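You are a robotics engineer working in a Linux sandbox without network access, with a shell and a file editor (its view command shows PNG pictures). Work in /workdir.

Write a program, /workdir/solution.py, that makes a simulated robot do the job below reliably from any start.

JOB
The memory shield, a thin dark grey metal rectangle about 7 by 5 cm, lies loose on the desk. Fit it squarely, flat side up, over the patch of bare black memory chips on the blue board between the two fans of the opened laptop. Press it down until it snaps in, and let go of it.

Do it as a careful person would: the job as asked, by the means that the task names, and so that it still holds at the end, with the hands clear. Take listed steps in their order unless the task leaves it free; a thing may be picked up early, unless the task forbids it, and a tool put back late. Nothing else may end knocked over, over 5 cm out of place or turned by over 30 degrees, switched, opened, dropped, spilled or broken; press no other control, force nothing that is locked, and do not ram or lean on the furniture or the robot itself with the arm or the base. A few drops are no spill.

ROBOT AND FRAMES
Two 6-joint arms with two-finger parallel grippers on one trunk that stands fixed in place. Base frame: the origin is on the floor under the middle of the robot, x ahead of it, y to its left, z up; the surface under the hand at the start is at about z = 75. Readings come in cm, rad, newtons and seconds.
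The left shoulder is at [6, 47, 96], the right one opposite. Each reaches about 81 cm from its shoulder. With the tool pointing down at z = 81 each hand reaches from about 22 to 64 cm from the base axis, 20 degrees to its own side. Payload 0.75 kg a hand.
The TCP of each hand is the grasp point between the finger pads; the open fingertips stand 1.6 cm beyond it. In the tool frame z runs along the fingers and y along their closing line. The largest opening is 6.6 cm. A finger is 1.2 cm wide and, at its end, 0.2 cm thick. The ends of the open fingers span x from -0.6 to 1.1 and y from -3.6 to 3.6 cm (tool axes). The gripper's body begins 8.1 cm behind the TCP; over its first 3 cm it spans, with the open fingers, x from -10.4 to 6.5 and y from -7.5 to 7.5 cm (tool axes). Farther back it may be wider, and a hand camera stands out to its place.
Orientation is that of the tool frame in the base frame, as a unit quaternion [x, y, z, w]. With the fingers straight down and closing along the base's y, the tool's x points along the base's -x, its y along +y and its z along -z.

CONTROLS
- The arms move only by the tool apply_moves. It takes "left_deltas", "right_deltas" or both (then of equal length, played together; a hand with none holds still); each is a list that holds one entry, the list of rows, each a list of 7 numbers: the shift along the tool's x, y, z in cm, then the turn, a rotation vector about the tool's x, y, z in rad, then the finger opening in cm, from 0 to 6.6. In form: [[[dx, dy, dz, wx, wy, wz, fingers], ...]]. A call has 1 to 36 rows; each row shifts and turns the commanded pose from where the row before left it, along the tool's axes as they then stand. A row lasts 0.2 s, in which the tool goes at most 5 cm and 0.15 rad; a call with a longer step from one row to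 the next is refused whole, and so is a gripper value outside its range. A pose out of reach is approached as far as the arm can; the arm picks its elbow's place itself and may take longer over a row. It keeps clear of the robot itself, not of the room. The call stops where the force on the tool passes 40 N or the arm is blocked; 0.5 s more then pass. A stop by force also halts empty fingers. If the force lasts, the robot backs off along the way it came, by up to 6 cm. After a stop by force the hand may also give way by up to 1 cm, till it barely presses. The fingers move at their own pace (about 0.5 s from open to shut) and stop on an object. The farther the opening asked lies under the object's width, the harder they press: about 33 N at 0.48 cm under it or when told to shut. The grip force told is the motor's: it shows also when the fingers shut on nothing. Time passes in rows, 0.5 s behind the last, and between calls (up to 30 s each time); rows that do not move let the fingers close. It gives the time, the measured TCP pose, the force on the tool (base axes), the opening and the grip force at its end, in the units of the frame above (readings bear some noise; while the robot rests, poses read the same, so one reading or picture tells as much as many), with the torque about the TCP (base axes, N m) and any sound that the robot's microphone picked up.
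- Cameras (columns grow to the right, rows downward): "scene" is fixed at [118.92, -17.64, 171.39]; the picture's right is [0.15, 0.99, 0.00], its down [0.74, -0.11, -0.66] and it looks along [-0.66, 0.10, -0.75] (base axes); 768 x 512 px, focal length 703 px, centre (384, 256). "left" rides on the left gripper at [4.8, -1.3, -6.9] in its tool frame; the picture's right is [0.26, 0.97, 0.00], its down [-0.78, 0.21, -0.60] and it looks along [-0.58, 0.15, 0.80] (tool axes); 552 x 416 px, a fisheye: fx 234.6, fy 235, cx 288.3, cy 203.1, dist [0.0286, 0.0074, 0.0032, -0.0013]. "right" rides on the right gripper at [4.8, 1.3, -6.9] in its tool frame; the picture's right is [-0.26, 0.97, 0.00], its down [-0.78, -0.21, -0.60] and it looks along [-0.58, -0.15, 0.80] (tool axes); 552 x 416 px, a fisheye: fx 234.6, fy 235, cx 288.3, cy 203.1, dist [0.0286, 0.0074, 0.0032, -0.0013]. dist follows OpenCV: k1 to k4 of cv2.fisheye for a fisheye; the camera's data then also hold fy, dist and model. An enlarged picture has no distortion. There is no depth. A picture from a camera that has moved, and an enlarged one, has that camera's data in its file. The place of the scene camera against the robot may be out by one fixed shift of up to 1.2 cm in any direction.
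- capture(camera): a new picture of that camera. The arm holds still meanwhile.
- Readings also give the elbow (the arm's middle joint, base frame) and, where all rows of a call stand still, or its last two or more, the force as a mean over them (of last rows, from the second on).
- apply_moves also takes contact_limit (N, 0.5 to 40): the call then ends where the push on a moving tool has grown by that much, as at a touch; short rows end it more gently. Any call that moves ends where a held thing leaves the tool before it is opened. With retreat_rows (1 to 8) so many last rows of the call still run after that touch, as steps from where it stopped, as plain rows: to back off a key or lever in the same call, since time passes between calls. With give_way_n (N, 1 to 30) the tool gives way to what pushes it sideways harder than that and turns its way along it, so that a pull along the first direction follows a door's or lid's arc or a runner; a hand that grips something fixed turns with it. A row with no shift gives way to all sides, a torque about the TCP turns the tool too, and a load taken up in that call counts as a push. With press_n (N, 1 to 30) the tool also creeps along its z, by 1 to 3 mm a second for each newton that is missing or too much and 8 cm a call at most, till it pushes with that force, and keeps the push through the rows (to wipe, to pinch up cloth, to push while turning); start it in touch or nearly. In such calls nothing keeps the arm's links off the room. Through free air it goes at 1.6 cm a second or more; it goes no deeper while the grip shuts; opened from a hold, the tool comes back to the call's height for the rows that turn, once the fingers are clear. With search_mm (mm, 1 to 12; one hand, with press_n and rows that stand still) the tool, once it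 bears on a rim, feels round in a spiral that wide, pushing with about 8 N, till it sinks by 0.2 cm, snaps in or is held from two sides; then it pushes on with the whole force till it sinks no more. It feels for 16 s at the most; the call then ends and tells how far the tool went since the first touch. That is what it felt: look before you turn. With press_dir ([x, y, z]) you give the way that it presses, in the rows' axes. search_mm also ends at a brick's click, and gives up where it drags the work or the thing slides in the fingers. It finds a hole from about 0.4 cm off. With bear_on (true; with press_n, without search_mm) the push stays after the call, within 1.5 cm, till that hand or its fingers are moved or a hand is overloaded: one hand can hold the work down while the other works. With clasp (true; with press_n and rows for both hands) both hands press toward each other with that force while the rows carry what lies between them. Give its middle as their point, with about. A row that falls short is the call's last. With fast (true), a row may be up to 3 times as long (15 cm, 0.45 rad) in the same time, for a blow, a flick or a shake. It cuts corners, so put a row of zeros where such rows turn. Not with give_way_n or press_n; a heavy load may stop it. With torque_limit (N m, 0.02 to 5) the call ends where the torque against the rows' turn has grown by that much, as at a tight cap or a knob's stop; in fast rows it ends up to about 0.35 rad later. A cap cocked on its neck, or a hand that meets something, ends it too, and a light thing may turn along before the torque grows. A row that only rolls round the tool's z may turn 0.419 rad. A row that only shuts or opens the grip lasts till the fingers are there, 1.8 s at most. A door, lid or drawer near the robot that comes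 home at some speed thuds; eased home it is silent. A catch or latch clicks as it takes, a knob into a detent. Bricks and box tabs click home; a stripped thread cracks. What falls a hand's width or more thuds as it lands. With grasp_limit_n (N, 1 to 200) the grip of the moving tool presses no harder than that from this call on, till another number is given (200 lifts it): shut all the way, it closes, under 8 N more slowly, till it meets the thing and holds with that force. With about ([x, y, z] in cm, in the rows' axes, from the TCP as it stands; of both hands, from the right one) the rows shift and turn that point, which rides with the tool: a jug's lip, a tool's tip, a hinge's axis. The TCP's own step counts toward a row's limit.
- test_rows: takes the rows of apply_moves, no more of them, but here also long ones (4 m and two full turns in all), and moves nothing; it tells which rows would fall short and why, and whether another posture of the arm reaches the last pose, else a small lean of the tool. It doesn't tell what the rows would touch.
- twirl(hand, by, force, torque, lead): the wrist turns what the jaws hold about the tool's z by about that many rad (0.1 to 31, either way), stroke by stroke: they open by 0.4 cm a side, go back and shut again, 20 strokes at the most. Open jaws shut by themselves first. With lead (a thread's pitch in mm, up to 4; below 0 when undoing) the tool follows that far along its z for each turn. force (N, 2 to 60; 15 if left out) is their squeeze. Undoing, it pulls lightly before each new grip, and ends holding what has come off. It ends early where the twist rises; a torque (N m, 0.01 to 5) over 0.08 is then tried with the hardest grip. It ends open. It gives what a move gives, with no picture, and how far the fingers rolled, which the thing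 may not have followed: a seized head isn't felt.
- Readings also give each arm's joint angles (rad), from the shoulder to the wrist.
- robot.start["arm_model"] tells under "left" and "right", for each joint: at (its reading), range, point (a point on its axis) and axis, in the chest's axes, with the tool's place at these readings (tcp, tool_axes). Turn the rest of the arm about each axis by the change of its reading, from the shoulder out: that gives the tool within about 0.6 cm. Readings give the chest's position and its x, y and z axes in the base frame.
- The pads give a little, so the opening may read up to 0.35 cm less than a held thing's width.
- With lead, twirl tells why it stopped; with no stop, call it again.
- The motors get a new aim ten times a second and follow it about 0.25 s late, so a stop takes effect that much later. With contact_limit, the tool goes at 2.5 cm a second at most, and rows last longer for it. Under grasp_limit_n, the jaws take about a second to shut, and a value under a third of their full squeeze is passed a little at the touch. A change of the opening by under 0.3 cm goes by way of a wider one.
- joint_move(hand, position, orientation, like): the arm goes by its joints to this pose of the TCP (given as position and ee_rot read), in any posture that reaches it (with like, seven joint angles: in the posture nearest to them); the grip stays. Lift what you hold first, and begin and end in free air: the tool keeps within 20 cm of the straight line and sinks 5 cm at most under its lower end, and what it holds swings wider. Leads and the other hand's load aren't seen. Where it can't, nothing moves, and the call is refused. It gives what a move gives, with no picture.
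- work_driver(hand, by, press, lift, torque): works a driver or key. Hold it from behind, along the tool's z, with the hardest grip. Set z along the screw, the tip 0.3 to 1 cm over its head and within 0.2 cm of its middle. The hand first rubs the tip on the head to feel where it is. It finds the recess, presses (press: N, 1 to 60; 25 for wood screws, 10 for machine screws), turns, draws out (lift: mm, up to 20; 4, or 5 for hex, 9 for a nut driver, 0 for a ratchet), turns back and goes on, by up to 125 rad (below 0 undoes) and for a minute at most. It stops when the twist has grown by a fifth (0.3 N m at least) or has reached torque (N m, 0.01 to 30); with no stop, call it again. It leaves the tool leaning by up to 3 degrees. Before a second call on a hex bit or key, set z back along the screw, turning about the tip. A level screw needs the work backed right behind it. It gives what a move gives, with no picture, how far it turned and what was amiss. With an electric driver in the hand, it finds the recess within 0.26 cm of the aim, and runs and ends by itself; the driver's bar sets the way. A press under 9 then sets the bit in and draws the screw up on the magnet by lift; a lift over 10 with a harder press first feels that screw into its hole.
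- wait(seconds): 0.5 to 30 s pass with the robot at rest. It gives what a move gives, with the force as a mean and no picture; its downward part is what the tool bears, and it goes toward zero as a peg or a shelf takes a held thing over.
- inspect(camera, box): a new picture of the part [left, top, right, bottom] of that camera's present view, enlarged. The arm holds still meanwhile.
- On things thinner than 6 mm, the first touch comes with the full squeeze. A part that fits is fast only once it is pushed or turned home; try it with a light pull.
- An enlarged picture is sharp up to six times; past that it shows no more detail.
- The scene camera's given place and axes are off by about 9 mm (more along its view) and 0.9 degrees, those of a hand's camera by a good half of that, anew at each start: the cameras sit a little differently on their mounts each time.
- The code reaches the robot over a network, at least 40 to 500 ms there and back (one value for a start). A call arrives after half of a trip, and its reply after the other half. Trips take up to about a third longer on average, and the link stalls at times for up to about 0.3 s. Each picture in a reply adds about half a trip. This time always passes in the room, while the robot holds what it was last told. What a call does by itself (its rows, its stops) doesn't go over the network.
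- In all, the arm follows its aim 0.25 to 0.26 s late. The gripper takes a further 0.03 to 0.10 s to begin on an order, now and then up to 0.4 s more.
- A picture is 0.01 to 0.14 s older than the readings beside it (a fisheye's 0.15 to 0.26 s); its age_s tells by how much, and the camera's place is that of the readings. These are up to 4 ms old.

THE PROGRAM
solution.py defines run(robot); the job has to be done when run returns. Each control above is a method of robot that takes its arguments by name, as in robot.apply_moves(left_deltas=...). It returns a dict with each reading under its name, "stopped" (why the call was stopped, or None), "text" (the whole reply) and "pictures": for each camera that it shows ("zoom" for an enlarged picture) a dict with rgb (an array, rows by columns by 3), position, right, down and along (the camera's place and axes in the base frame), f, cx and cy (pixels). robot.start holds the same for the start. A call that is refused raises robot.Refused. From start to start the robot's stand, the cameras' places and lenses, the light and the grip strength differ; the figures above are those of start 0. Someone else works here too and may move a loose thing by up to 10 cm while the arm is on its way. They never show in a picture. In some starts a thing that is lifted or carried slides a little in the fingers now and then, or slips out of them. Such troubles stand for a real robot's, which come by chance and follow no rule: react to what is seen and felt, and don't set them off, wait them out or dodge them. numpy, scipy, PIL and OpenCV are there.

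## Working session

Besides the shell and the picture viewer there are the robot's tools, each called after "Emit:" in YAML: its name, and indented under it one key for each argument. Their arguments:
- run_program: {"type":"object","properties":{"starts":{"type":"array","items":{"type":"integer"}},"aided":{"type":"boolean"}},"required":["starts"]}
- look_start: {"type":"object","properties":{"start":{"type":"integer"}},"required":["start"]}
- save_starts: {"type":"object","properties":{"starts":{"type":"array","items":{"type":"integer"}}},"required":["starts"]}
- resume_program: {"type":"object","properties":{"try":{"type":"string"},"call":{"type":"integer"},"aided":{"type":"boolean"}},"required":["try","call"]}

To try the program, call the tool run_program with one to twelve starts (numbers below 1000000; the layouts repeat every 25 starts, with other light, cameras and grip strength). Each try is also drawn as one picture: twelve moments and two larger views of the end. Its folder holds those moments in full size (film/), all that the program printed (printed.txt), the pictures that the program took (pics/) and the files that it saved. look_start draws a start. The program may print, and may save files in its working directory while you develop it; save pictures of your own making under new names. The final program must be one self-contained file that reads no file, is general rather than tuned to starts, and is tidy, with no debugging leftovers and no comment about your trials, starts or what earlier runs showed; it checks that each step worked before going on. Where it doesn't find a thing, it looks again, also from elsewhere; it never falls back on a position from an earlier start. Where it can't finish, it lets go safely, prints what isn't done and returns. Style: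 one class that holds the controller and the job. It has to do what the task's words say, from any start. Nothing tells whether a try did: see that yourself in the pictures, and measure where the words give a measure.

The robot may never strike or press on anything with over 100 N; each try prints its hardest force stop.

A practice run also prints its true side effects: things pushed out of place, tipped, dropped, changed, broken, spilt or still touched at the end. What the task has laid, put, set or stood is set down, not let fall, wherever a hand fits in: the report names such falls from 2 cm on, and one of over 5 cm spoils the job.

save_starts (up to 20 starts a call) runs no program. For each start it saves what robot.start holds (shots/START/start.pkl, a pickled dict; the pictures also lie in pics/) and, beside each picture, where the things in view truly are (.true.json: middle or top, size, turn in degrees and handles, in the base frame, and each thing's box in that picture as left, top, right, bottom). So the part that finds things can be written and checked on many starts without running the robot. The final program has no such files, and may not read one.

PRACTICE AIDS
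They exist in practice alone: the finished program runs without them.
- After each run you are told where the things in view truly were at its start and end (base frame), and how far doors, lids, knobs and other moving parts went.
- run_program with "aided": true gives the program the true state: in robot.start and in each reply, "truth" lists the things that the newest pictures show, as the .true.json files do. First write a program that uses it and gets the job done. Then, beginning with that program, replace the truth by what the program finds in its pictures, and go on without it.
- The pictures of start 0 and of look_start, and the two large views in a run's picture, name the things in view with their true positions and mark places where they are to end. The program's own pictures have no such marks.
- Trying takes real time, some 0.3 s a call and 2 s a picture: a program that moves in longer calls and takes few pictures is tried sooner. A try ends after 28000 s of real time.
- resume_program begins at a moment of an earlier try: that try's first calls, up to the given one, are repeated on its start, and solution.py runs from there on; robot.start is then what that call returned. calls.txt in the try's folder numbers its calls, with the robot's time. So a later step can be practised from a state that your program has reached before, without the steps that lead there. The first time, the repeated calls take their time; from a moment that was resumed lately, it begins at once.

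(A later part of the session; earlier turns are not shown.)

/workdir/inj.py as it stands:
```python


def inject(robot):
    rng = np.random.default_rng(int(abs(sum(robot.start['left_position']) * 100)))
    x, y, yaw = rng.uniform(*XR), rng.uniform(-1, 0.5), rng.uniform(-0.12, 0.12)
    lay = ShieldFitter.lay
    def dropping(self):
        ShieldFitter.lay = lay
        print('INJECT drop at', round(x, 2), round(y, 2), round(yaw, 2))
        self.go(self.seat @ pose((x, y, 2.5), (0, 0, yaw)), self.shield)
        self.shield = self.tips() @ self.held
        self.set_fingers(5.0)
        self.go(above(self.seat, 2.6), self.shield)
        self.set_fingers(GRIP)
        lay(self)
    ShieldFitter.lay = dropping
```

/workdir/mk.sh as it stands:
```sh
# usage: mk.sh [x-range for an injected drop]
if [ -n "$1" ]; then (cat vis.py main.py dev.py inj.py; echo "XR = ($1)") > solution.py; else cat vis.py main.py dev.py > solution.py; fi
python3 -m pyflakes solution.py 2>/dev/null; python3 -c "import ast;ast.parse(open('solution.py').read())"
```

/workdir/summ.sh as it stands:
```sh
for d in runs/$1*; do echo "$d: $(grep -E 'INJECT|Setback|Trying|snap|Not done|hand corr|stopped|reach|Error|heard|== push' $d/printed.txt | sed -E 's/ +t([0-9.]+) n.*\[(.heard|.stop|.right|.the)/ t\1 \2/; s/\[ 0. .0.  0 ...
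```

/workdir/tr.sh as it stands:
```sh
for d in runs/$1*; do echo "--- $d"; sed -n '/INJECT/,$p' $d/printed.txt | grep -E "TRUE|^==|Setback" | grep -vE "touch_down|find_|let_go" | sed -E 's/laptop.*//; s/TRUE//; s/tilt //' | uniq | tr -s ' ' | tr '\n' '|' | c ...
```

Emit:
run_program:
  starts: [12,13,14,15,16,17]
  aided: true

```text
start 12: the program ran to its end; ended at 246 s after 146 calls; force stops 0; side effects: none; picture: runs/025_start12/film.png
truly, at the start (base frame, cm): opened laptop middle [51.9, -2.0, 76.1], turned 90.0 degrees; left laptop fan middle [45.1, -10.8, 76.4], turned to -0.0 degrees (shut 0.0, open 360.0); wireless card middle [49.1, -11.7, 76.2], turned 90.0 degrees; memory shield middle [35.0, -2.0, 75.2], turned -90.0 degrees; right laptop fan middle [45.0, 10.7, 76.4], turned to -0.0 degrees (shut 0.0, open 360.0); laptop battery middle [39.7, -39.4, 75.3], turned -166.0 degrees; opened laptop's lid middle [52.0, -2.0, 75.2], turned to -0.0 degrees (shut 0.0, open 130.0); touchpad module middle [58.8, -0.1, 76.0], turned 90.0 degrees; drive's plug middle [44.7, -47.1, 75.4], turned -180.0 degrees; drive lead middle [55.1, -47.2, 75.4]; adapter's barrel plug middle [50.3, -53.1, 78.5], turned 0.0 degrees; USB cable middle [58.7, -47.2, 76.8]; grey parts tray middle [69.4, -34.5, 75.9], turned -90.0 degrees; adapter lead middle [39.6, -58.7, 78.5]
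truly, at the end (base frame, cm): opened laptop middle [51.9, -2.0, 76.1], turned 90.0 degrees; left laptop fan middle [45.1, -10.8, 76.4], turned to 0.0 degrees (shut 0.0, open 360.0); memory shield middle [43.7, -1.0, 76.3], turned -90.0 degrees; wireless card middle [49.1, -11.7, 76.2], turned 90.0 degrees; opened laptop's lid middle [52.0, -2.0, 75.2], turned to -0.0 degrees (shut 0.0, open 130.0); right laptop fan middle [45.0, 10.7, 76.4], turned to 0.0 degrees (shut 0.0, open 360.0); tiny screw middle [55.3, 4.3, 75.9], turned 90.0 degrees; touchpad module middle [58.9, -0.1, 76.0], turned 90.0 degrees; laptop battery middle [39.7, -39.4, 75.3], turned -166.0 degrees; precision screwdriver middle [75.0, -6.5, 75.9], turned -90.0 degrees; drive's plug middle [44.7, -47.1, 75.4], turned -180.0 degrees; screwdriver's swivel cap middle [75.0, 0.7, 75.9], turned to -0.0 degrees (shut 0.0, open 360.0); grey parts tray middle [69.4, -34.5, 75.9], turned -90.0 degrees; drive lead middle [55.1, -47.2, 75.4]
truly, parts that move: left laptop fan turns from 0 (shut) to 360 (open) degrees: -0 at the start, -0 to -0 on the way, 0 at the end; right laptop fan turns from 0 (shut) to 360 (open) degrees: -0 at the start, -0 to -0 on the way, 0 at the end; opened laptop's lid turns from 0 (shut) to 130 (open) degrees: -0 at the start, -0 to -0 on the way, -0 at the end; screwdriver's swivel cap turns from 0 (shut) to 360 (open) degrees: -0 at the start, -0 to -0 on the way, -0 at the end
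                                                                                                                                                                                                                                                                                                                                                                                                                                                                                                                                                                                                                                                                                                                                                                                                                                                                                                                                                                                                                                                                                                                                                                                                                                                                                                                                                                                                                                                                                                                                                                                                                                                                                                                                                                                                                                                                                                                                                                                                                                                                                                                                                                                                                                                                                                                                                                                                                                                                                                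                                                                                                end

start 13: the program ran to its end; ended at 152 s after 103 calls; force stops 0; side effects: none; picture: runs/025_start13/film.png
truly, at the start (base frame, cm): opened laptop middle [51.9, -2.0, 76.1], turned 90.0 degrees; left laptop fan middle [45.1, -10.8, 76.4], turned to -0.0 degrees (shut 0.0, open 360.0); wireless card middle [49.1, -11.7, 76.2], turned 90.0 degrees; right laptop fan middle [45.0, 10.7, 76.4], turned to -0.0 degrees (shut 0.0, open 360.0); memory shield middle [35.0, -2.0, 75.2], turned -90.0 degrees; opened laptop's lid middle [52.0, -2.0, 75.2], turned to -0.0 degrees (shut 0.0, open 130.0); laptop battery middle [39.7, -39.4, 75.3], turned -166.0 degrees; touchpad module middle [58.8, -0.1, 76.0], turned 90.0 degrees; drive's plug middle [44.7, -47.1, 75.4], turned -180.0 degrees; grey parts tray middle [69.4, -34.5, 75.9], turned -90.0 degrees; drive lead middle [55.1, -47.2, 75.4]; USB cable middle [58.7, -47.2, 76.8]; adapter's barrel plug middle [50.3, -53.1, 78.5], turned 0.0 degrees; precision screwdriver middle [75.0, -6.5, 75.9], turned -90.0 degrees; USB plug middle [69.7, -41.6, 75.3], turned -8.0 degrees; screwdriver's swivel cap middle [75.0, 0.7, 75.9], turned to -0.0 degrees (shut 0.0, open 360.0)
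truly, at the end (base frame, cm): opened laptop middle [51.9, -2.0, 76.1], turned 90.0 degrees; left laptop fan middle [45.1, -10.8, 76.4], turned to -0.0 degrees (shut 0.0, open 360.0); memory shield middle [43.7, -1.0, 76.3], turned -90.0 degrees; wireless card middle [49.1, -11.7, 76.2], turned 90.0 degrees; opened laptop's lid middle [52.0, -2.0, 75.2], turned to -0.0 degrees (shut 0.0, open 130.0); right laptop fan middle [45.0, 10.7, 76.4], turned to -0.0 degrees (shut 0.0, open 360.0); tiny screw middle [55.3, 4.3, 75.9], turned 90.0 degrees; touchpad module middle [58.9, -0.1, 76.0], turned 90.0 degrees; laptop battery middle [39.7, -39.4, 75.3], turned -166.0 degrees; precision screwdriver middle [75.0, -6.5, 75.9], turned -90.0 degrees; drive's plug middle [44.7, -47.1, 75.4], turned -180.0 degrees; screwdriver's swivel cap middle [75.0, 0.7, 75.9], turned to -0.0 degrees (shut 0.0, open 360.0); grey parts tray middle [69.4, -34.5, 75.9], turned -90.0 degrees; drive lead middle [55.1, -47.2, 75.4]
truly, parts that move: left laptop fan turns from 0 (shut) to 360 (open) degrees: -0 at the start, -0 to -0 on the way, -0 at the end; right laptop fan turns from 0 (shut) to 360 (open) degrees: -0 at the start, -0 to -0 on the way, -0 at the end; opened laptop's lid turns from 0 (shut) to 130 (open) degrees: -0 at the start, -0 to -0 on the way, -0 at the end; screwdriver's swivel cap turns from 0 (shut) to 360 (open) degrees: -0 at the start, -0 to -0 on the way, -0 at the end; tweezers leaf turns from 0 (shut) to 4 (open) degrees: -0 at the start, -0 to -0 on the way, -0 at the end
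                                                                                                                                                                                                                                                                                                                                                                                                                                                                                                                                                                                                                                                                                                                                                                                                                                                                                                                                                                                                                                                                                                                                                                                                                                                                                                                                                                                                                                                                                                                                                                                                                                                                                                                                                                                                                                                                                                                                                                                                                                                                                                                                                                                                                                                                                                                                                                                                                                                                                                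                                                                                                end

start 14: the program ran to its end; ended at 179 s after 105 calls; force stops 0; side effects: none; picture: runs/025_start14/film.png
truly, at the start (base frame, cm): opened laptop middle [51.9, -2.0, 76.1], turned 90.0 degrees; right laptop fan middle [45.0, 10.7, 76.4], turned to -0.0 degrees (shut 0.0, open 360.0); left laptop fan middle [45.1, -10.8, 76.4], turned to -0.0 degrees (shut 0.0, open 360.0); wireless card middle [49.1, -11.7, 76.2], turned 90.0 degrees; memory shield middle [35.0, -2.0, 75.2], turned -90.0 degrees; opened laptop's lid middle [52.0, -2.0, 75.2], turned to -0.0 degrees (shut 0.0, open 130.0); touchpad module middle [58.8, -0.1, 76.0], turned 90.0 degrees; laptop battery middle [39.7, -39.4, 75.3], turned -166.0 degrees; drive's plug middle [44.7, -47.1, 75.4], turned -180.0 degrees; hinge cover middle [72.3, 18.5, 75.3], turned -85.0 degrees; screwdriver's swivel cap middle [75.0, 0.7, 75.9], turned to -0.0 degrees (shut 0.0, open 360.0); grey parts tray middle [69.4, -34.5, 75.9], turned -90.0 degrees; drive lead middle [55.1, -47.2, 75.4]; precision screwdriver middle [75.0, -6.5, 75.9], turned -90.0 degrees; USB cable middle [58.7, -47.2, 76.8]; adapter's barrel plug middle [50.3, -53.1, 78.5], turned 0.0 degrees
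truly, at the end (base frame, cm): opened laptop middle [51.9, -2.0, 76.1], turned 90.0 degrees; left laptop fan middle [45.1, -10.8, 76.4], turned to -0.0 degrees (shut 0.0, open 360.0); memory shield middle [43.7, -1.0, 76.3], turned -90.0 degrees; wireless card middle [49.1, -11.7, 76.2], turned 90.0 degrees; opened laptop's lid middle [52.0, -2.0, 75.2], turned to -0.0 degrees (shut 0.0, open 130.0); right laptop fan middle [45.0, 10.7, 76.4], turned to -0.0 degrees (shut 0.0, open 360.0); touchpad module middle [58.9, -0.1, 76.0], turned 90.0 degrees; laptop battery middle [39.7, -39.4, 75.3], turned -166.0 degrees; precision screwdriver middle [75.0, -6.5, 75.9], turned -90.0 degrees; drive's plug middle [44.7, -47.1, 75.4], turned -180.0 degrees; screwdriver's swivel cap middle [75.0, 0.7, 75.9], turned to -0.0 degrees (shut 0.0, open 360.0); grey parts tray middle [69.4, -34.5, 75.9], turned -90.0 degrees; drive lead middle [55.1, -47.2, 75.4]
truly, parts that move: right laptop fan turns from 0 (shut) to 360 (open) degrees: -0 at the start, -0 to -0 on the way, -0 at the end; left laptop fan turns from 0 (shut) to 360 (open) degrees: -0 at the start, -0 to -0 on the way, -0 at the end; opened laptop's lid turns from 0 (shut) to 130 (open) degrees: -0 at the start, -0 to -0 on the way, -0 at the end; screwdriver's swivel cap turns from 0 (shut) to 360 (open) degrees: -0 at the start, -0 to -0 on the way, -0 at the end; tweezers leaf turns from 0 (shut) to 4 (open) degrees: -0 at the start, -0 to -0 on the way, -0 at the end
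                                                                                                                                                                                                                                                                                                                                                                                                                                                                                                                                                                                                                                                                                                                                                                                                                                                                                                                                                                                                                                                                                                                                                                                                                                                                                                                                                                                                                                                                                                                                                                                                                                                                                                                                                                                                                                                                                                                                                                                                                                                                                                                                                                                                                                                                                                                                                                                                                                                                                                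                                                                                                end

start 15: the program ran to its end; ended at 168 s after 105 calls; force stops 0; side effects: none; picture: runs/025_start15/film.png
truly, at the start (base frame, cm): opened laptop middle [51.9, -2.0, 76.1], turned 90.0 degrees; right laptop fan middle [45.0, 10.7, 76.4], turned to -0.0 degrees (shut 0.0, open 360.0); wireless card middle [49.1, -11.7, 76.2], turned 90.0 degrees; left laptop fan middle [45.1, -10.8, 76.4], turned to -0.0 degrees (shut 0.0, open 360.0); laptop battery middle [39.7, -39.4, 75.3], turned -166.0 degrees; memory shield middle [35.0, -2.0, 75.2], turned -90.0 degrees; opened laptop's lid middle [52.0, -2.0, 75.2], turned to -0.0 degrees (shut 0.0, open 130.0); drive's plug middle [44.7, -47.1, 75.4], turned -180.0 degrees; touchpad module middle [58.8, -0.1, 76.0], turned 90.0 degrees; drive lead middle [55.1, -47.2, 75.4]; USB cable middle [58.7, -47.2, 76.8]; grey parts tray middle [69.4, -34.5, 75.9], turned -90.0 degrees; adapter's barrel plug middle [50.3, -53.1, 78.5], turned 0.0 degrees; USB plug middle [69.7, -41.6, 75.3], turned -8.0 degrees; hinge cover middle [72.3, 18.5, 75.3], turned -85.0 degrees; portable hard drive middle [68.5, -46.4, 76.1], turned -91.0 degrees
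truly, at the end (base frame, cm): opened laptop middle [51.9, -2.0, 76.1], turned 90.0 degrees; left laptop fan middle [45.1, -10.8, 76.4], turned to -0.0 degrees (shut 0.0, open 360.0); memory shield middle [43.7, -1.0, 76.3], turned -90.0 degrees; wireless card middle [49.1, -11.7, 76.2], turned 90.0 degrees; opened laptop's lid middle [52.0, -2.0, 75.2], turned to -0.0 degrees (shut 0.0, open 130.0); right laptop fan middle [45.0, 10.7, 76.4], turned to -0.0 degrees (shut 0.0, open 360.0); tiny screw middle [55.3, 4.3, 75.9], turned 90.0 degrees; touchpad module middle [58.9, -0.1, 76.0], turned 90.0 degrees; laptop battery middle [39.7, -39.4, 75.3], turned -166.0 degrees; precision screwdriver middle [75.0, -6.5, 75.9], turned -90.0 degrees; drive's plug middle [44.7, -47.1, 75.4], turned -180.0 degrees; screwdriver's swivel cap middle [75.0, 0.7, 75.9], turned to -0.0 degrees (shut 0.0, open 360.0); grey parts tray middle [69.4, -34.5, 75.9], turned -90.0 degrees; drive lead middle [55.1, -47.2, 75.4]
truly, parts that move: right laptop fan turns from 0 (shut) to 360 (open) degrees: -0 at the start, -0 to -0 on the way, -0 at the end; left laptop fan turns from 0 (shut) to 360 (open) degrees: -0 at the start, -0 to -0 on the way, -0 at the end; opened laptop's lid turns from 0 (shut) to 130 (open) degrees: -0 at the start, -0 to -0 on the way, -0 at the end; screwdriver's swivel cap turns from 0 (shut) to 360 (open) degrees: -0 at the start, -0 to -0 on the way, -0 at the end; tweezers leaf turns from 0 (shut) to 4 (open) degrees: -0 at the start, -0 to -0 on the way, -0 at the end
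                                                                                                                                                                                                                                                                                                                                                                                                                                                                                                                                                                                                                                                                                                                                                                                                                                                                                                                                                                                                                                                                                                                                                                                                                                                                                                                                                                                                                                                                                                                                                                                                                                                                                                                                                                                                                                                                                                                                                                                                                                                                                                                                                                                                                                                                                                                                                                                                                                                                                                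                                                                                                end

start 16: the program ran to its end; ended at 234 s after 149 calls; force stops 0; side effects: none; picture: runs/025_start16/film.png
truly, at the start (base frame, cm): opened laptop middle [51.9, -2.0, 76.1], turned 90.0 degrees; left laptop fan middle [45.1, -10.8, 76.4], turned to -0.0 degrees (shut 0.0, open 360.0); wireless card middle [49.1, -11.7, 76.2], turned 90.0 degrees; memory shield middle [35.0, -2.0, 75.2], turned -90.0 degrees; right laptop fan middle [45.0, 10.7, 76.4], turned to -0.0 degrees (shut 0.0, open 360.0); opened laptop's lid middle [52.0, -2.0, 75.2], turned to -0.0 degrees (shut 0.0, open 130.0); laptop battery middle [39.7, -39.4, 75.3], turned -166.0 degrees; touchpad module middle [58.8, -0.1, 76.0], turned 90.0 degrees; drive's plug middle [44.7, -47.1, 75.4], turned -180.0 degrees; drive lead middle [55.1, -47.2, 75.4]; grey parts tray middle [69.4, -34.5, 75.9], turned -90.0 degrees; USB cable middle [58.7, -47.2, 76.8]; adapter's barrel plug middle [50.3, -53.1, 78.5], turned 0.0 degrees; precision screwdriver middle [75.0, -6.5, 75.9], turned -90.0 degrees
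truly, at the end (base frame, cm): opened laptop middle [51.9, -2.0, 76.1], turned 90.0 degrees; left laptop fan middle [45.1, -10.8, 76.4], turned to 0.0 degrees (shut 0.0, open 360.0); memory shield middle [43.7, -1.0, 76.3], turned -90.0 degrees; wireless card middle [49.1, -11.7, 76.2], turned 90.0 degrees; opened laptop's lid middle [52.0, -2.0, 75.2], turned to -0.0 degrees (shut 0.0, open 130.0); right laptop fan middle [45.0, 10.7, 76.4], turned to 0.0 degrees (shut 0.0, open 360.0); tiny screw middle [55.3, 4.3, 75.9], turned 90.0 degrees; touchpad module middle [58.9, -0.1, 76.0], turned 90.0 degrees; laptop battery middle [39.7, -39.4, 75.3], turned -166.0 degrees; precision screwdriver middle [75.0, -6.5, 75.9], turned -90.0 degrees; drive's plug middle [44.7, -47.1, 75.4], turned -180.0 degrees; screwdriver's swivel cap middle [75.0, 0.7, 75.9], turned to -0.0 degrees (shut 0.0, open 360.0); grey parts tray middle [69.4, -34.5, 75.9], turned -90.0 degrees; drive lead middle [55.1, -47.2, 75.4]
truly, parts that move: left laptop fan turns from 0 (shut) to 360 (open) degrees: -0 at the start, -0 to -0 on the way, 0 at the end; right laptop fan turns from 0 (shut) to 360 (open) degrees: -0 at the start, -0 to -0 on the way, 0 at the end; opened laptop's lid turns from 0 (shut) to 130 (open) degrees: -0 at the start, -0 to -0 on the way, -0 at the end; tweezers leaf turns from 0 (shut) to 4 (open) degrees: -0 at the start, -0 to -0 on the way, -0 at the end; screwdriver's swivel cap turns from 0 (shut) to 360 (open) degrees: -0 at the start, -0 to -0 on the way, -0 at the end
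                                                                                                                                                                                                                                                                                                                                                                                                                                                                                                                                                                                                                                                                                                                                                                                                                                                                                                                                                                                                                                                                                                                                                                                                                                                                                                                                                                                                                                                                                                                                                                                                                                                                                                                                                                                                                                                                                                                                                                                                                                                                                                                                                                                                                                                                                                                                                                                                                                                                                                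                                                                                                end

start 17: the program ran to its end; ended at 162 s after 109 calls; force stops 0; side effects: none; picture: runs/025_start17/film.png
truly, at the start (base frame, cm): opened laptop middle [51.9, -2.0, 76.1], turned 90.0 degrees; left laptop fan middle [45.1, -10.8, 76.4], turned to -0.0 degrees (shut 0.0, open 360.0); right laptop fan middle [45.0, 10.7, 76.4], turned to -0.0 degrees (shut 0.0, open 360.0); wireless card middle [49.1, -11.7, 76.2], turned 90.0 degrees; memory shield middle [35.0, -2.0, 75.2], turned -90.0 degrees; opened laptop's lid middle [52.0, -2.0, 75.2], turned to -0.0 degrees (shut 0.0, open 130.0); touchpad module middle [58.8, -0.1, 76.0], turned 90.0 degrees; laptop battery middle [39.7, -39.4, 75.3], turned -166.0 degrees; drive's plug middle [44.7, -47.1, 75.4], turned -180.0 degrees; hinge cover middle [72.3, 18.5, 75.3], turned -85.0 degrees; drive lead middle [55.1, -47.2, 75.4]; grey parts tray middle [69.4, -34.5, 75.9], turned -90.0 degrees; USB cable middle [58.7, -47.2, 76.8]; adapter's barrel plug middle [50.3, -53.1, 78.5], turned 0.0 degrees; screwdriver's swivel cap middle [75.0, 0.7, 75.9], turned to -0.0 degrees (shut 0.0, open 360.0); precision screwdriver middle [75.0, -6.5, 75.9], turned -90.0 degrees
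truly, at the end (base frame, cm): opened laptop middle [52.0, -2.0, 76.1], turned 90.0 degrees; left laptop fan middle [45.1, -10.8, 76.4], turned to -0.0 degrees (shut 0.0, open 360.0); memory shield middle [43.7, -1.0, 76.3], turned -90.0 degrees; wireless card middle [49.1, -11.7, 76.2], turned 90.0 degrees; opened laptop's lid middle [52.0, -2.0, 75.2], turned to -0.0 degrees (shut 0.0, open 130.0); right laptop fan middle [45.0, 10.7, 76.4], turned to -0.0 degrees (shut 0.0, open 360.0); tiny screw middle [55.3, 4.3, 75.9], turned 90.0 degrees; touchpad module middle [58.9, -0.1, 76.0], turned 90.0 degrees; tiny screw middle [62.4, -4.4, 75.9], turned 90.0 degrees; laptop battery middle [39.7, -39.4, 75.3], turned -166.0 degrees; precision screwdriver middle [75.0, -6.5, 75.9], turned -90.0 degrees; drive's plug middle [44.7, -47.1, 75.4], turned -180.0 degrees; screwdriver's swivel cap middle [75.0, 0.7, 75.9], turned to -0.0 degrees (shut 0.0, open 360.0); grey parts tray middle [69.4, -34.5, 75.9], turned -90.0 degrees; drive lead middle [55.1, -47.2, 75.4]
truly, parts that move: left laptop fan turns from 0 (shut) to 360 (open) degrees: -0 at the start, -0 to -0 on the way, -0 at the end; right laptop fan turns from 0 (shut) to 360 (open) degrees: -0 at the start, -0 to -0 on the way, -0 at the end; opened laptop's lid turns from 0 (shut) to 130 (open) degrees: -0 at the start, -0 to -0 on the way, -0 at the end; screwdriver's swivel cap turns from 0 (shut) to 360 (open) degrees: -0 at the start, -0 to -0 on the way, -0 at the end; tweezers leaf turns from 0 (shut) to 4 (open) degrees: -0 at the start, -0 to -0 on the way, -0 at the end
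                                                                                                                                                                                                                                                                                                                                                                                                                                                                                                                                                                                                                                                                                                                                                                                                                                                                                                                                                                                                                                                                                                                                                                                                                                                                                                                                                                                                                                                                                                                                                                                                                                                                                                                                                                                                                                                                                                                                                                                                                                                                                                                                                                                                                                                                                                                                                                                                                                                                                                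                                                                                                end
```

```bash
cd /workdir && bash summ.sh 025 | cut -c1-500; bash tr.sh 025 800; for d in runs/025*; do grep -m1 droop $d/printed.txt | cut -c1-150; grep -m1 shield/seat $d/printed.txt | cut -c1-60; done
```

```text
runs/025_start12:   hand corr [ 0.46 -0.   -0.54]|INJECT drop at -2.39 0.06 0.09|Setback: the shield is not between the fingers.|Setback: the shield sits askew between the fingers.|  hand corr [ 0.46 -0.   -0.54]| t226.7 'heard: snap']|OK| last  [0.   0.03 0.53][ 0.1 -0.4  0.5] tip lay 13
runs/025_start13:   hand corr [ 0.3  -0.    0.08]|INJECT drop at -1.82 0.08 0.05|Setback: the shield is not between the fingers.|  hand corr [ 0.3  -0.    0.08]| t134.9 'heard: snap']|OK| last  [0.   0.02 0.5 ][ 0.1 -0.1  0.3] tip lay 9
runs/025_start14:   hand corr [0.49 0.   0.49]|INJECT drop at -1.5 -0.16 0.04|Setback: the shield is not between the fingers.|  hand corr [0.49 0.   0.49]| t159.3 'heard: snap']|OK| last  [0.01 0.01 0.5 ][ 0.1  0.3 -0.2] tip lay 10
runs/025_start15:   hand corr [ 0.56 -0.   -0.18]|INJECT drop at -1.29 0.11 -0.09|Setback: the shield is not between the fingers.|  hand corr [ 0.56 -0.   -0.18]| t150.2 'heard: snap']|OK| last  [0.01 0.03 0.53][0.1 0.4 0.2] tips/s lay 12
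runs/025_start16:   hand corr [ 0.68 -0.    0.35]|INJECT drop at -2.27 -0.88 -0.06|Setback: the shield is not between the fingers.|Setback: the shield sits askew between the fingers.|  hand corr [ 0.68 -0.    0.35]| t214.9 'heard: snap']|OK| last  [0.   0.03 0.51][0.1 0.  0.3] tips/s lay 12
runs/025_start17:   hand corr [0.18 0.   0.72]|INJECT drop at -2.52 -0.02 -0.02|Setback: the shield is not between the fingers.|  hand corr [0.18 0.   0.72]| t145.1 'heard: snap']|OK| last  [0.   0.02 0.47][0.  0.1 0.1] tips/s lay 12
--- runs/025_start12
== lay| [-3.7 -0.5 0.1] -90.0 31 |Setback: the shield is not between the fingers.| [-3.7 -0.5 0.1] -90.0 31 |== pick| [-3.7 -0.5 0.1] -90.0 31 | [-3.7 -0.6 2. ] -90.0 31 |Setback: the shield sits askew between the fingers.| [-8.3 -0.9 -0.9] -91.0 0 |== pick| [-8.3 -0.9 -0.9] -91.0 0 | [-8.5 -1. 1.4] -90.0 2 |== lay| [-0.2 -0.1 1.9] -90.0 1 | [ 0. -0.1 1.4] -90.0 1 | [0.3 0.2 1.4] -90.0 0 | [ 0.2 -0.1 1.1] -90.0 1 | [ 0. -0.1 1. ] -90.0 1 | [0. 0. 0.4] -90.0 0 |== press| [0. 0. 0.4] -90.0 0 |== check| [0. 0. 0.2] -90.0 0 |

--- runs/025_start13
== lay| [-2.1 0.1 0.6] -88.0 11 |Setback: the shield is not between the fingers.| [-2.1 0.1 0.6] -88.0 11 |== pick| [-2.1 0.1 0.6] -88.0 11 | [-2. -0.3 2.5] -88.0 9 |== lay| [-0.1 0.1 2.5] -90.0 1 | [0. 0.1 1. ] -90.0 2 | [0. 0. 0.4] -90.0 0 |== press| [0. 0. 0.4] -90.0 0 |== check| [0. 0. 0.2] -90.0 0 |

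--- runs/025_start14
== lay| [-1.5 -0.1 0.6] -85.0 9 |Setback: the shield is not between the fingers.| [-1.5 -0.1 0.6] -85.0 9 |== pick| [-1.5 -0.1 0.6] -85.0 9 | [-1.3 -0.4 2.4] -85.0 10 |== lay| [ 0. -0.1 2.4] -90.0 1 | [0. 0. 1.5] -90.0 1 | [0. 0. 1.2] -90.0 1 | [0. 0. 0.4] -90.0 0 |== press| [0. 0. 0.4] -90.0 0 |== check| [0. 0. 0.2] -90.0 0 |

--- runs/025_start15
== lay| [-1.3 0.1 0.5] -99.0 8 |Setback: the shield is not between the fingers.| [-1.3 0.1 0.5] -99.0 8 |== pick| [-1.3 0.1 0.5] -99.0 8 | [-1.3 0. 2.9] -97.0 3 |== lay| [-0.3 -0.1 2.1] -91.0 2 | [ 0. -0.1 1.3] -89.0 1 | [0.2 0.1 1.3] -90.0 0 | [ 0.1 -0.1 1. ] -90.0 1 | [0. 0. 0.9] -90.0 1 | [0. 0.1 0.4] -90.0 0 |== press| [0. 0.1 0.4] -90.0 0 |== check| [0. 0. 0.2] -90.0 0 |

--- runs/025_start16
== lay| [-3.5 -0.8 0.1] -90.0 33 |Setback: the shield is not between the fingers.| [-3.5 -0.8 0.1] -90.0 33 |== pick| [-3.5 -0.8 0.1] -90.0 33 | [-3.5 -0.9 2.1] -90.0 35 |Setback: the shield sits askew between the fingers.| [-8.3 -1.3 -0.9] -90.0 0 |== pick| [-8.3 -1.3 -0.9] -90.0 0 | [-8.4 -1.5 1. ] -90.0 0 |== lay| [-0.3 0. 2.3] -90.0 1 | [0.3 0. 1.5] -90.0 0 | [ 0.2 -0.2 1.1] -90.0 1 | [0. 0.1 1.1] -90.0 0 | [0. 0. 0.4] -90.0 0 |== press| [0. 0. 0.4] -90.0 0 |== check| [0. 0. 0.2] -90.0 0 |

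--- runs/025_start17
== lay| [-3.9 -0.2 0. ] -90.0 29 |Setback: the shield is not between the fingers.| [-3.9 -0.2 0. ] -90.0 29 |== pick| [-3.9 -0.2 0. ] -90.0 29 | [-4. -0.5 1.9] -90.0 25 |== lay| [-0.5 0.3 2.4] -88.0 1 | [0. 0. 1.5] -90.0 1 | [0.3 0.1 1.4] -90.0 0 | [ 0. -0.1 0.8] -90.0 1 | [0. 0. 0.8] -90.0 1 | [-0.1 0. 0.4] -90.0 0 |== press| [-0.1 0. 0.4] -90.0 0 |== check| [-0.1 0. 0.2] -90.0 0 |

  seat [43.86 -0.46 75.46][-0.  -0.   1.7] tips [ 0.03 -0.09  2.44][-0.3  0.4  0.2] 212 droop [0.88 3.03 0.  ]
  shield/seat [-8.77 -0.65 -0.58][0.9 0.1 0.6] tips/shield [
  seat [44.19 -1.2  76.23][-0.   0.  -1.2] tips [-0.17  0.2   2.54][-0.1 -0.1  0.1] 182 droop [ 0.06 -3.33  0.  ]
  shield/seat [-8.6  -1.24 -0.7 ][ 0.  -0.1 -0.5] tips/shiel
  seat [44.36 -1.05 76.78][-0.   0.  -0.3] tips [-0.04  0.2   2.45][ 0.1  0.3 -0. ] 197 droop [ 0.03 -1.22  0.  ]
  shield/seat [-8.64 -1.1  -0.71][-0.   0.4 -0.3] tips/shiel
  seat [44.38 -1.66 75.84][-0.   0.  -1.2] tips [0.18 0.18 2.86][ 0.3  0.  -0. ] 218 droop [ 1.62 -0.83  0.  ]
  shield/seat [-8.6  -1.24 -0.64][ 0.3  0.2 -0.1] tips/shiel
  seat [44.12 -0.29 76.45][-0.  -0.   0.6] tips [0.17 0.11 2.76][ 0.2 -0.  -0.2] 218 droop [1.52 2.86 0.  ]
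  shield/seat [-8.72 -0.85 -0.58][0.8 0.6 0.4] tips/shield [
  seat [43.7  -0.4  76.95][-0.  -0.  -0.3] tips [0.39 0.24 2.86][ 0.6 -0.4 -0.2] 222 droop [0.25 1.36 0.  ]
  shield/seat [-8.72 -1.   -0.64][ 0.4 -0.   0.3] tips/shiel
```

```bash
cd /workdir && bash mk.sh "-1.2,0.7"
```

```text
(no output)
```

Emit:
run_program:
  starts: [0,1,3,4,18,19,20,22]
  aided: true

```text
start 0: the program ran to its end; ended at 174 s after 103 calls; force stops 0; side effects: none; picture: runs/026_start0/film.png
truly, at the start (base frame, cm): opened laptop middle [56.9, -7.0, 76.1], turned 90.0 degrees; memory shield middle [40.0, -7.0, 75.2], turned -90.0 degrees; right laptop fan middle [50.0, 5.7, 76.4], turned to -0.0 degrees (shut 0.0, open 360.0); left laptop fan middle [50.1, -15.8, 76.4], turned to -0.0 degrees (shut 0.0, open 360.0); wireless card middle [54.1, -16.7, 76.2], turned 90.0 degrees; opened laptop's lid middle [57.0, -7.0, 75.2], turned to -0.0 degrees (shut 0.0, open 130.0); touchpad module middle [63.8, -5.1, 76.0], turned 90.0 degrees; laptop battery middle [44.7, -44.4, 75.3], turned -166.0 degrees
truly, at the end (base frame, cm): opened laptop middle [56.9, -7.0, 76.1], turned 90.0 degrees; left laptop fan middle [50.1, -15.8, 76.4], turned to -0.0 degrees (shut 0.0, open 360.0); wireless card middle [54.1, -16.7, 76.2], turned 90.0 degrees; memory shield middle [48.7, -6.0, 76.3], turned -90.0 degrees; opened laptop's lid middle [57.0, -7.0, 75.2], turned to -0.0 degrees (shut 0.0, open 130.0); right laptop fan middle [50.0, 5.7, 76.4], turned to -0.0 degrees (shut 0.0, open 360.0); touchpad module middle [63.8, -5.1, 76.0], turned 90.0 degrees; laptop battery middle [44.7, -44.4, 75.3], turned -166.0 degrees; drive's plug middle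 [49.7, -52.1, 75.4], turned -180.0 degrees; precision screwdriver middle [80.0, -11.5, 75.9], turned -90.0 degrees; screwdriver's swivel cap middle [80.0, -4.3, 75.9], turned to -0.0 degrees (shut 0.0, open 360.0); grey parts tray middle [74.4, -39.5, 75.9], turned -90.0 degrees; drive lead middle [60.1, -52.2, 75.4]; USB cable middle [63.7, -52.3, 76.8]
truly, parts that move: right laptop fan turns from 0 (shut) to 360 (open) degrees: -0 at the start, -0 to -0 on the way, -0 at the end; left laptop fan turns from 0 (shut) to 360 (open) degrees: -0 at the start, -0 to -0 on the way, -0 at the end; opened laptop's lid turns from 0 (shut) to 130 (open) degrees: -0 at the start, -0 to -0 on the way, -0 at the end; screwdriver's swivel cap turns from 0 (shut) to 360 (open) degrees: -0 at the start, -0 to -0 on the way, -0 at the end
                                                                                                                                                                                                                                                                                                                                                                                                                                                                                                                                                                                                                                                                                                                                                                                                                                                                                                                                                                                                                                                                                                                                                                                                                                                                                                                                                                                                                                                                                                                                                                                                                     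                                                                                                                                                                                                                                                                                                                                                                                                                                                                                                                                                                                                                                                                                                                                                                                                                                                                                                                                                                           end

start 1: the program ran to its end; ended at 137 s after 103 calls; force stops 0; side effects: none; picture: runs/026_start1/film.png
truly, at the start (base frame, cm): opened laptop middle [46.9, -2.0, 76.1], turned 90.0 degrees; right laptop fan middle [40.0, 10.7, 76.4], turned to -0.0 degrees (shut 0.0, open 360.0); memory shield middle [30.0, -2.0, 75.2], turned -90.0 degrees; left laptop fan middle [40.1, -10.8, 76.4], turned to -0.0 degrees (shut 0.0, open 360.0); wireless card middle [44.1, -11.7, 76.2], turned 90.0 degrees; opened laptop's lid middle [47.0, -2.0, 75.2], turned to -0.0 degrees (shut 0.0, open 130.0); touchpad module middle [53.8, -0.1, 76.0], turned 90.0 degrees; laptop battery middle [34.7, -39.4, 75.3], turned -166.0 degrees; drive's plug middle [39.7, -47.1, 75.4], turned -180.0 degrees
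truly, at the end (base frame, cm): opened laptop middle [46.9, -2.0, 76.1], turned 90.0 degrees; left laptop fan middle [40.1, -10.8, 76.4], turned to 0.0 degrees (shut 0.0, open 360.0); memory shield middle [38.7, -1.0, 76.3], turned -90.0 degrees; wireless card middle [44.1, -11.7, 76.2], turned 90.0 degrees; opened laptop's lid middle [47.0, -2.0, 75.2], turned to -0.0 degrees (shut 0.0, open 130.0); right laptop fan middle [40.0, 10.7, 76.4], turned to 0.0 degrees (shut 0.0, open 360.0); tiny screw middle [50.3, 4.3, 75.9], turned 90.0 degrees; touchpad module middle [53.9, -0.1, 76.0], turned 90.0 degrees; laptop battery middle [34.7, -39.4, 75.3], turned -166.0 degrees; drive's plug middle [39.7, -47.1, 75.4], turned -180.0 degrees; precision screwdriver middle [70.0, -6.5, 75.9], turned -90.0 degrees; grey parts tray middle [64.4, -34.5, 75.9], turned -90.0 degrees; drive lead middle [50.1, -47.2, 75.4]; USB cable middle [53.7, -47.2, 76.8]
truly, parts that move: right laptop fan turns from 0 (shut) to 360 (open) degrees: -0 at the start, -0 to -0 on the way, 0 at the end; left laptop fan turns from 0 (shut) to 360 (open) degrees: -0 at the start, -0 to -0 on the way, 0 at the end; opened laptop's lid turns from 0 (shut) to 130 (open) degrees: -0 at the start, -0 to -0 on the way, -0 at the end
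                                                                                                                                                                                                                                                                                                                                                                                                                                                                                                                                                                                                                                                                                                                                                                                                                                                                                                                                                                                                                                                                                                                                                                                                                                                                                                                                                                                                                                                                                                                                                                                                                                                                                                                                                                                                                                                                                                                                                                                                                                                                                                                                                                                                                                                                                                                                                                                                                                                                                                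                                                                                                end

start 3: the program ran to its end; ended at 114 s after 68 calls; force stops 0; side effects: none; picture: runs/026_start3/film.png
truly, at the start (base frame, cm): opened laptop middle [56.9, -7.0, 76.1], turned 90.0 degrees; left laptop fan middle [50.1, -15.8, 76.4], turned to -0.0 degrees (shut 0.0, open 360.0); memory shield middle [40.0, -7.0, 75.2], turned -90.0 degrees; right laptop fan middle [50.0, 5.7, 76.4], turned to -0.0 degrees (shut 0.0, open 360.0); wireless card middle [54.1, -16.7, 76.2], turned 90.0 degrees; laptop battery middle [44.7, -44.4, 75.3], turned -166.0 degrees; opened laptop's lid middle [57.0, -7.0, 75.2], turned to -0.0 degrees (shut 0.0, open 130.0); touchpad module middle [63.8, -5.1, 76.0], turned 90.0 degrees; drive's plug middle [49.7, -52.1, 75.4], turned -180.0 degrees
truly, at the end (base frame, cm): opened laptop middle [56.9, -7.0, 76.1], turned 90.0 degrees; left laptop fan middle [50.1, -15.8, 76.4], turned to -0.0 degrees (shut 0.0, open 360.0); memory shield middle [48.7, -6.0, 76.3], turned -89.0 degrees; wireless card middle [54.1, -16.7, 76.2], turned 90.0 degrees; opened laptop's lid middle [57.0, -7.0, 75.2], turned to -0.0 degrees (shut 0.0, open 130.0); right laptop fan middle [50.0, 5.7, 76.4], turned to -0.0 degrees (shut 0.0, open 360.0); tiny screw middle [60.3, -0.7, 75.9], turned 90.0 degrees; touchpad module middle [63.8, -5.1, 76.0], turned 90.0 degrees; laptop battery middle [44.7, -44.4, 75.3], turned -166.0 degrees; precision screwdriver middle [80.0, -11.5, 75.9], turned -90.0 degrees; drive's plug middle [49.7, -52.1, 75.4], turned -180.0 degrees; screwdriver's swivel cap middle [80.0, -4.3,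 75.9], turned to -0.0 degrees (shut 0.0, open 360.0); grey parts tray middle [74.4, -39.5, 75.9], turned -90.0 degrees; drive lead middle [60.1, -52.2, 75.4]
truly, parts that move: left laptop fan turns from 0 (shut) to 360 (open) degrees: -0 at the start, -0 to -0 on the way, -0 at the end; right laptop fan turns from 0 (shut) to 360 (open) degrees: -0 at the start, -0 to -0 on the way, -0 at the end; opened laptop's lid turns from 0 (shut) to 130 (open) degrees: -0 at the start, -0 to -0 on the way, -0 at the end; screwdriver's swivel cap turns from 0 (shut) to 360 (open) degrees: -0 at the start, -0 to -0 on the way, -0 at the end
                                                                                                                                                                                                                                                                                                                                                                                                                                                                                                                                                                                                                                                                                                                                                                                                                                                                                                                                                                                                                                                                                                                                                                                                                                                                                                                                                                                                                                                                                                                                                                                                                                                                                                                                                                                                                            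                                                                                                                                                                                                                                                                                                                                                                                                                                                                                                                                                                                                                                                                                                                                                                    end

start 4: the program ran to its end; ended at 149 s after 104 calls; force stops 0; side effects: none; picture: runs/026_start4/film.png
truly, at the start (base frame, cm): opened laptop middle [46.9, -2.0, 76.1], turned 90.0 degrees; left laptop fan middle [40.1, -10.8, 76.4], turned to -0.0 degrees (shut 0.0, open 360.0); wireless card middle [44.1, -11.7, 76.2], turned 90.0 degrees; right laptop fan middle [40.0, 10.7, 76.4], turned to -0.0 degrees (shut 0.0, open 360.0); laptop battery middle [34.7, -39.4, 75.3], turned -166.0 degrees; memory shield middle [30.0, -2.0, 75.2], turned -90.0 degrees; opened laptop's lid middle [47.0, -2.0, 75.2], turned to -0.0 degrees (shut 0.0, open 130.0); drive's plug middle [39.7, -47.1, 75.4], turned -180.0 degrees; drive lead middle [50.1, -47.2, 75.4]; USB cable middle [53.7, -47.2, 76.8]; touchpad module middle [53.8, -0.1, 76.0], turned 90.0 degrees; grey parts tray middle [64.4, -34.5, 75.9], turned -90.0 degrees; adapter's barrel plug middle [45.4, -53.1, 78.5], turned 0.0 degrees; USB plug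 middle [64.7, -41.6, 75.3], turned -8.0 degrees; portable hard drive middle [63.5, -46.4, 76.1], turned -91.0 degrees; adapter lead middle [34.6, -58.7, 78.5]
truly, at the end (base frame, cm): opened laptop middle [46.9, -2.0, 76.1], turned 90.0 degrees; left laptop fan middle [40.1, -10.8, 76.4], turned to -0.0 degrees (shut 0.0, open 360.0); memory shield middle [38.6, -1.0, 76.3], turned -90.0 degrees; wireless card middle [44.0, -11.7, 76.2], turned 90.0 degrees; opened laptop's lid middle [46.9, -2.0, 75.2], turned to -0.0 degrees (shut 0.0, open 130.0); right laptop fan middle [39.9, 10.7, 76.4], turned to -0.0 degrees (shut 0.0, open 360.0); tiny screw middle [50.2, 4.3, 75.9], turned 90.0 degrees; touchpad module middle [53.8, -0.1, 76.0], turned 90.0 degrees; laptop battery middle [34.7, -39.4, 75.3], turned -166.0 degrees; precision screwdriver middle [70.0, -6.5, 75.9], turned -90.0 degrees; screwdriver's swivel cap middle [70.0, 0.8, 75.9], turned to -0.0 degrees (shut 0.0, open 360.0); drive's plug middle [39.7, -47.1, 75.4], turned -180.0 degrees; grey parts tray middle [64.4, -34.5, 75.9], turned -90.0 degrees; drive lead middle [50.1, -47.2, 75.4]
truly, parts that move: left laptop fan turns from 0 (shut) to 360 (open) degrees: -0 at the start, -0 to -0 on the way, -0 at the end; right laptop fan turns from 0 (shut) to 360 (open) degrees: -0 at the start, -0 to -0 on the way, -0 at the end; opened laptop's lid turns from 0 (shut) to 130 (open) degrees: -0 at the start, -0 to -0 on the way, -0 at the end; screwdriver's swivel cap turns from 0 (shut) to 360 (open) degrees: -0 at the start, -0 to -0 on the way, -0 at the end
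                                                                                                                                                                                                                                                                                                                                                                                                                                                                                                                                                                                                                                                                                                                                                                                                                                                                                                                                                                                                                                                                                                                                                                                                                                                                                                                                                                                                                                                                                                                                                                                                                                                                                                                                                                                                                                                                                                                                                                                                                                                                                                                                                                                                                                                                                                                                                                                                                                                                                                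                                                                                                end

start 18: the program ran to its end; ended at 110 s after 73 calls; force stops 0; side effects: none; picture: runs/026_start18/film.png
truly, at the start (base frame, cm): opened laptop middle [51.9, -2.0, 76.1], turned 90.0 degrees; right laptop fan middle [45.0, 10.7, 76.4], turned to -0.0 degrees (shut 0.0, open 360.0); left laptop fan middle [45.1, -10.8, 76.4], turned to -0.0 degrees (shut 0.0, open 360.0); wireless card middle [49.1, -11.7, 76.2], turned 90.0 degrees; memory shield middle [35.0, -2.0, 75.2], turned -90.0 degrees; opened laptop's lid middle [52.0, -2.0, 75.2], turned to -0.0 degrees (shut 0.0, open 130.0); touchpad module middle [58.8, -0.1, 76.0], turned 90.0 degrees; laptop battery middle [39.7, -39.4, 75.3], turned -166.0 degrees; hinge cover middle [72.3, 18.5, 75.3], turned -85.0 degrees; drive's plug middle [44.7, -47.1, 75.4], turned -180.0 degrees; drive lead middle [55.1, -47.2, 75.4]; adapter's barrel plug middle [50.3, -53.1, 78.5], turned 0.0 degrees; USB cable middle [58.7, -47.2, 76.8]; grey parts tray middle [69.4, -34.5, 75.9], turned -90.0 degrees
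truly, at the end (base frame, cm): opened laptop middle [51.9, -2.0, 76.1], turned 90.0 degrees; left laptop fan middle [45.1, -10.8, 76.4], turned to -0.0 degrees (shut 0.0, open 360.0); wireless card middle [49.1, -11.7, 76.2], turned 90.0 degrees; memory shield middle [43.8, -0.9, 76.3], turned -88.0 degrees; opened laptop's lid middle [52.0, -2.0, 75.2], turned to -0.0 degrees (shut 0.0, open 130.0); right laptop fan middle [45.0, 10.7, 76.4], turned to -0.0 degrees (shut 0.0, open 360.0); tiny screw middle [55.3, 4.3, 75.9], turned 90.0 degrees; touchpad module middle [58.8, -0.1, 76.0], turned 90.0 degrees; laptop battery middle [39.7, -39.4, 75.3], turned -166.0 degrees; drive's plug middle [44.7, -47.1, 75.4], turned -180.0 degrees; precision screwdriver middle [75.0, -6.5, 75.9], turned -90.0 degrees; screwdriver's swivel cap middle [75.0, 0.7, 75.9], turned to -0.0 degrees (shut 0.0, open 360.0); grey parts tray middle [69.4, -34.5, 75.9], turned -90.0 degrees; drive lead middle [55.1, -47.2, 75.4]; USB cable middle [58.7, -47.2, 76.8]
truly, parts that move: right laptop fan turns from 0 (shut) to 360 (open) degrees: -0 at the start, -0 to -0 on the way, -0 at the end; left laptop fan turns from 0 (shut) to 360 (open) degrees: -0 at the start, -0 to -0 on the way, -0 at the end; opened laptop's lid turns from 0 (shut) to 130 (open) degrees: -0 at the start, -0 to -0 on the way, -0 at the end; tweezers leaf turns from 0 (shut) to 4 (open) degrees: -0 at the start, -0 to -0 on the way, -0 at the end; screwdriver's swivel cap turns from 0 (shut) to 360 (open) degrees: -0 at the start, -0 to -0 on the way, -0 at the end
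                                                                                                                                                                                                                                                                                                                                                                                                                                                                                                                                                                                                                                                                                                                                                                                                                                                                                                                                                                                                                                                                                                                                                                                                                                                                                                                                                                                                                                                                                                                                                                                                                                                                                                                                                                                                                                                                                                                                                                                                                                                                                                                                                                                                                                                                                                                                                                                                                                                                                                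                                                                                                end

start 19: the program ran to its end; ended at 141 s after 104 calls; force stops 0; side effects: none; picture: runs/026_start19/film.png
truly, at the start (base frame, cm): opened laptop middle [51.9, -2.0, 76.1], turned 90.0 degrees; left laptop fan middle [45.1, -10.8, 76.4], turned to -0.0 degrees (shut 0.0, open 360.0); wireless card middle [49.1, -11.7, 76.2], turned 90.0 degrees; memory shield middle [35.0, -2.0, 75.2], turned -90.0 degrees; right laptop fan middle [45.0, 10.7, 76.4], turned to -0.0 degrees (shut 0.0, open 360.0); opened laptop's lid middle [52.0, -2.0, 75.2], turned to -0.0 degrees (shut 0.0, open 130.0); laptop battery middle [39.7, -39.4, 75.3], turned -166.0 degrees; touchpad module middle [58.8, -0.1, 76.0], turned 90.0 degrees; drive's plug middle [44.7, -47.1, 75.4], turned -180.0 degrees; drive lead middle [55.1, -47.2, 75.4]; USB cable middle [58.7, -47.2, 76.8]; grey parts tray middle [69.4, -34.5, 75.9], turned -90.0 degrees; adapter's barrel plug middle [50.3, -53.1, 78.5], turned 0.0 degrees; precision screwdriver middle [75.0, -6.5, 75.9], turned -90.0 degrees; adapter lead middle [39.6, -58.7, 78.5]; USB plug middle [69.7, -41.6, 75.3], turned -8.0 degrees
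truly, at the end (base frame, cm): opened laptop middle [51.9, -2.0, 76.1], turned 90.0 degrees; left laptop fan middle [45.1, -10.8, 76.4], turned to -0.0 degrees (shut 0.0, open 360.0); memory shield middle [43.7, -1.0, 76.3], turned -90.0 degrees; wireless card middle [49.1, -11.7, 76.2], turned 90.0 degrees; opened laptop's lid middle [52.0, -2.0, 75.2], turned to -0.0 degrees (shut 0.0, open 130.0); right laptop fan middle [45.0, 10.7, 76.4], turned to -0.0 degrees (shut 0.0, open 360.0); tiny screw middle [55.3, 4.3, 75.9], turned 90.0 degrees; touchpad module middle [58.9, -0.1, 76.0], turned 90.0 degrees; laptop battery middle [39.7, -39.4, 75.3], turned -166.0 degrees; precision screwdriver middle [75.0, -6.5, 75.9], turned -90.0 degrees; drive's plug middle [44.7, -47.1, 75.4], turned -180.0 degrees; screwdriver's swivel cap middle [75.0, 0.7, 75.9], turned to -0.0 degrees (shut 0.0, open 360.0); grey parts tray middle [69.4, -34.5, 75.9], turned -90.0 degrees; drive lead middle [55.1, -47.2, 75.4]
truly, parts that move: left laptop fan turns from 0 (shut) to 360 (open) degrees: -0 at the start, -0 to -0 on the way, -0 at the end; right laptop fan turns from 0 (shut) to 360 (open) degrees: -0 at the start, -0 to -0 on the way, -0 at the end; opened laptop's lid turns from 0 (shut) to 130 (open) degrees: -0 at the start, -0 to -0 on the way, -0 at the end; screwdriver's swivel cap turns from 0 (shut) to 360 (open) degrees: -0 at the start, -0 to -0 on the way, -0 at the end; tweezers leaf turns from 0 (shut) to 4 (open) degrees: -0 at the start, -0 to -0 on the way, -0 at the end
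                                                                                                                                                                                                                                                                                                                                                                                                                                                                                                                                                                                                                                                                                                                                                                                                                                                                                                                                                                                                                                                                                                                                                                                                                                                                                                                                                                                                                                                                                                                                                                                                                                                                                                                                                                                                                                                                                                                                                                                                                                                                                                                                                                                                                                                                                                                                                                                                                                                                                                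                                                                                                end

start 20: the program ran to its end; ended at 157 s after 97 calls; force stops 0; side effects: none; picture: runs/026_start20/film.png
truly, at the start (base frame, cm): opened laptop middle [51.9, -2.0, 76.1], turned 90.0 degrees; right laptop fan middle [45.0, 10.7, 76.4], turned to -0.0 degrees (shut 0.0, open 360.0); memory shield middle [35.0, -2.0, 75.2], turned -90.0 degrees; left laptop fan middle [45.1, -10.8, 76.4], turned to -0.0 degrees (shut 0.0, open 360.0); wireless card middle [49.1, -11.7, 76.2], turned 90.0 degrees; opened laptop's lid middle [52.0, -2.0, 75.2], turned to -0.0 degrees (shut 0.0, open 130.0); touchpad module middle [58.8, -0.1, 76.0], turned 90.0 degrees; laptop battery middle [39.7, -39.4, 75.3], turned -166.0 degrees; drive's plug middle [44.7, -47.1, 75.4], turned -180.0 degrees; hinge cover middle [72.3, 18.5, 75.3], turned -85.0 degrees
truly, at the end (base frame, cm): opened laptop middle [51.9, -2.0, 76.1], turned 90.0 degrees; left laptop fan middle [45.1, -10.8, 76.4], turned to -0.0 degrees (shut 0.0, open 360.0); wireless card middle [49.1, -11.7, 76.2], turned 90.0 degrees; memory shield middle [43.7, -1.0, 76.3], turned -90.0 degrees; opened laptop's lid middle [52.0, -2.0, 75.2], turned to -0.0 degrees (shut 0.0, open 130.0); right laptop fan middle [45.0, 10.7, 76.4], turned to -0.0 degrees (shut 0.0, open 360.0); tiny screw middle [55.3, 4.3, 75.9], turned 90.0 degrees; touchpad module middle [58.9, -0.1, 76.0], turned 90.0 degrees; laptop battery middle [39.7, -39.4, 75.3], turned -166.0 degrees; precision screwdriver middle [75.0, -6.5, 75.9], turned -90.0 degrees; drive's plug middle [44.7, -47.1, 75.4], turned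 -180.0 degrees; screwdriver's swivel cap middle [75.0, 0.8, 75.9], turned to -0.0 degrees (shut 0.0, open 360.0); grey parts tray middle [69.4, -34.5, 75.9], turned -90.0 degrees; drive lead middle [55.1, -47.2, 75.4]; USB cable middle [58.7, -47.2, 76.8]
truly, parts that move: right laptop fan turns from 0 (shut) to 360 (open) degrees: -0 at the start, -0 to -0 on the way, -0 at the end; left laptop fan turns from 0 (shut) to 360 (open) degrees: -0 at the start, -0 to -0 on the way, -0 at the end; opened laptop's lid turns from 0 (shut) to 130 (open) degrees: -0 at the start, -0 to -0 on the way, -0 at the end; screwdriver's swivel cap turns from 0 (shut) to 360 (open) degrees: -0 at the start, -0 to -0 on the way, -0 at the end
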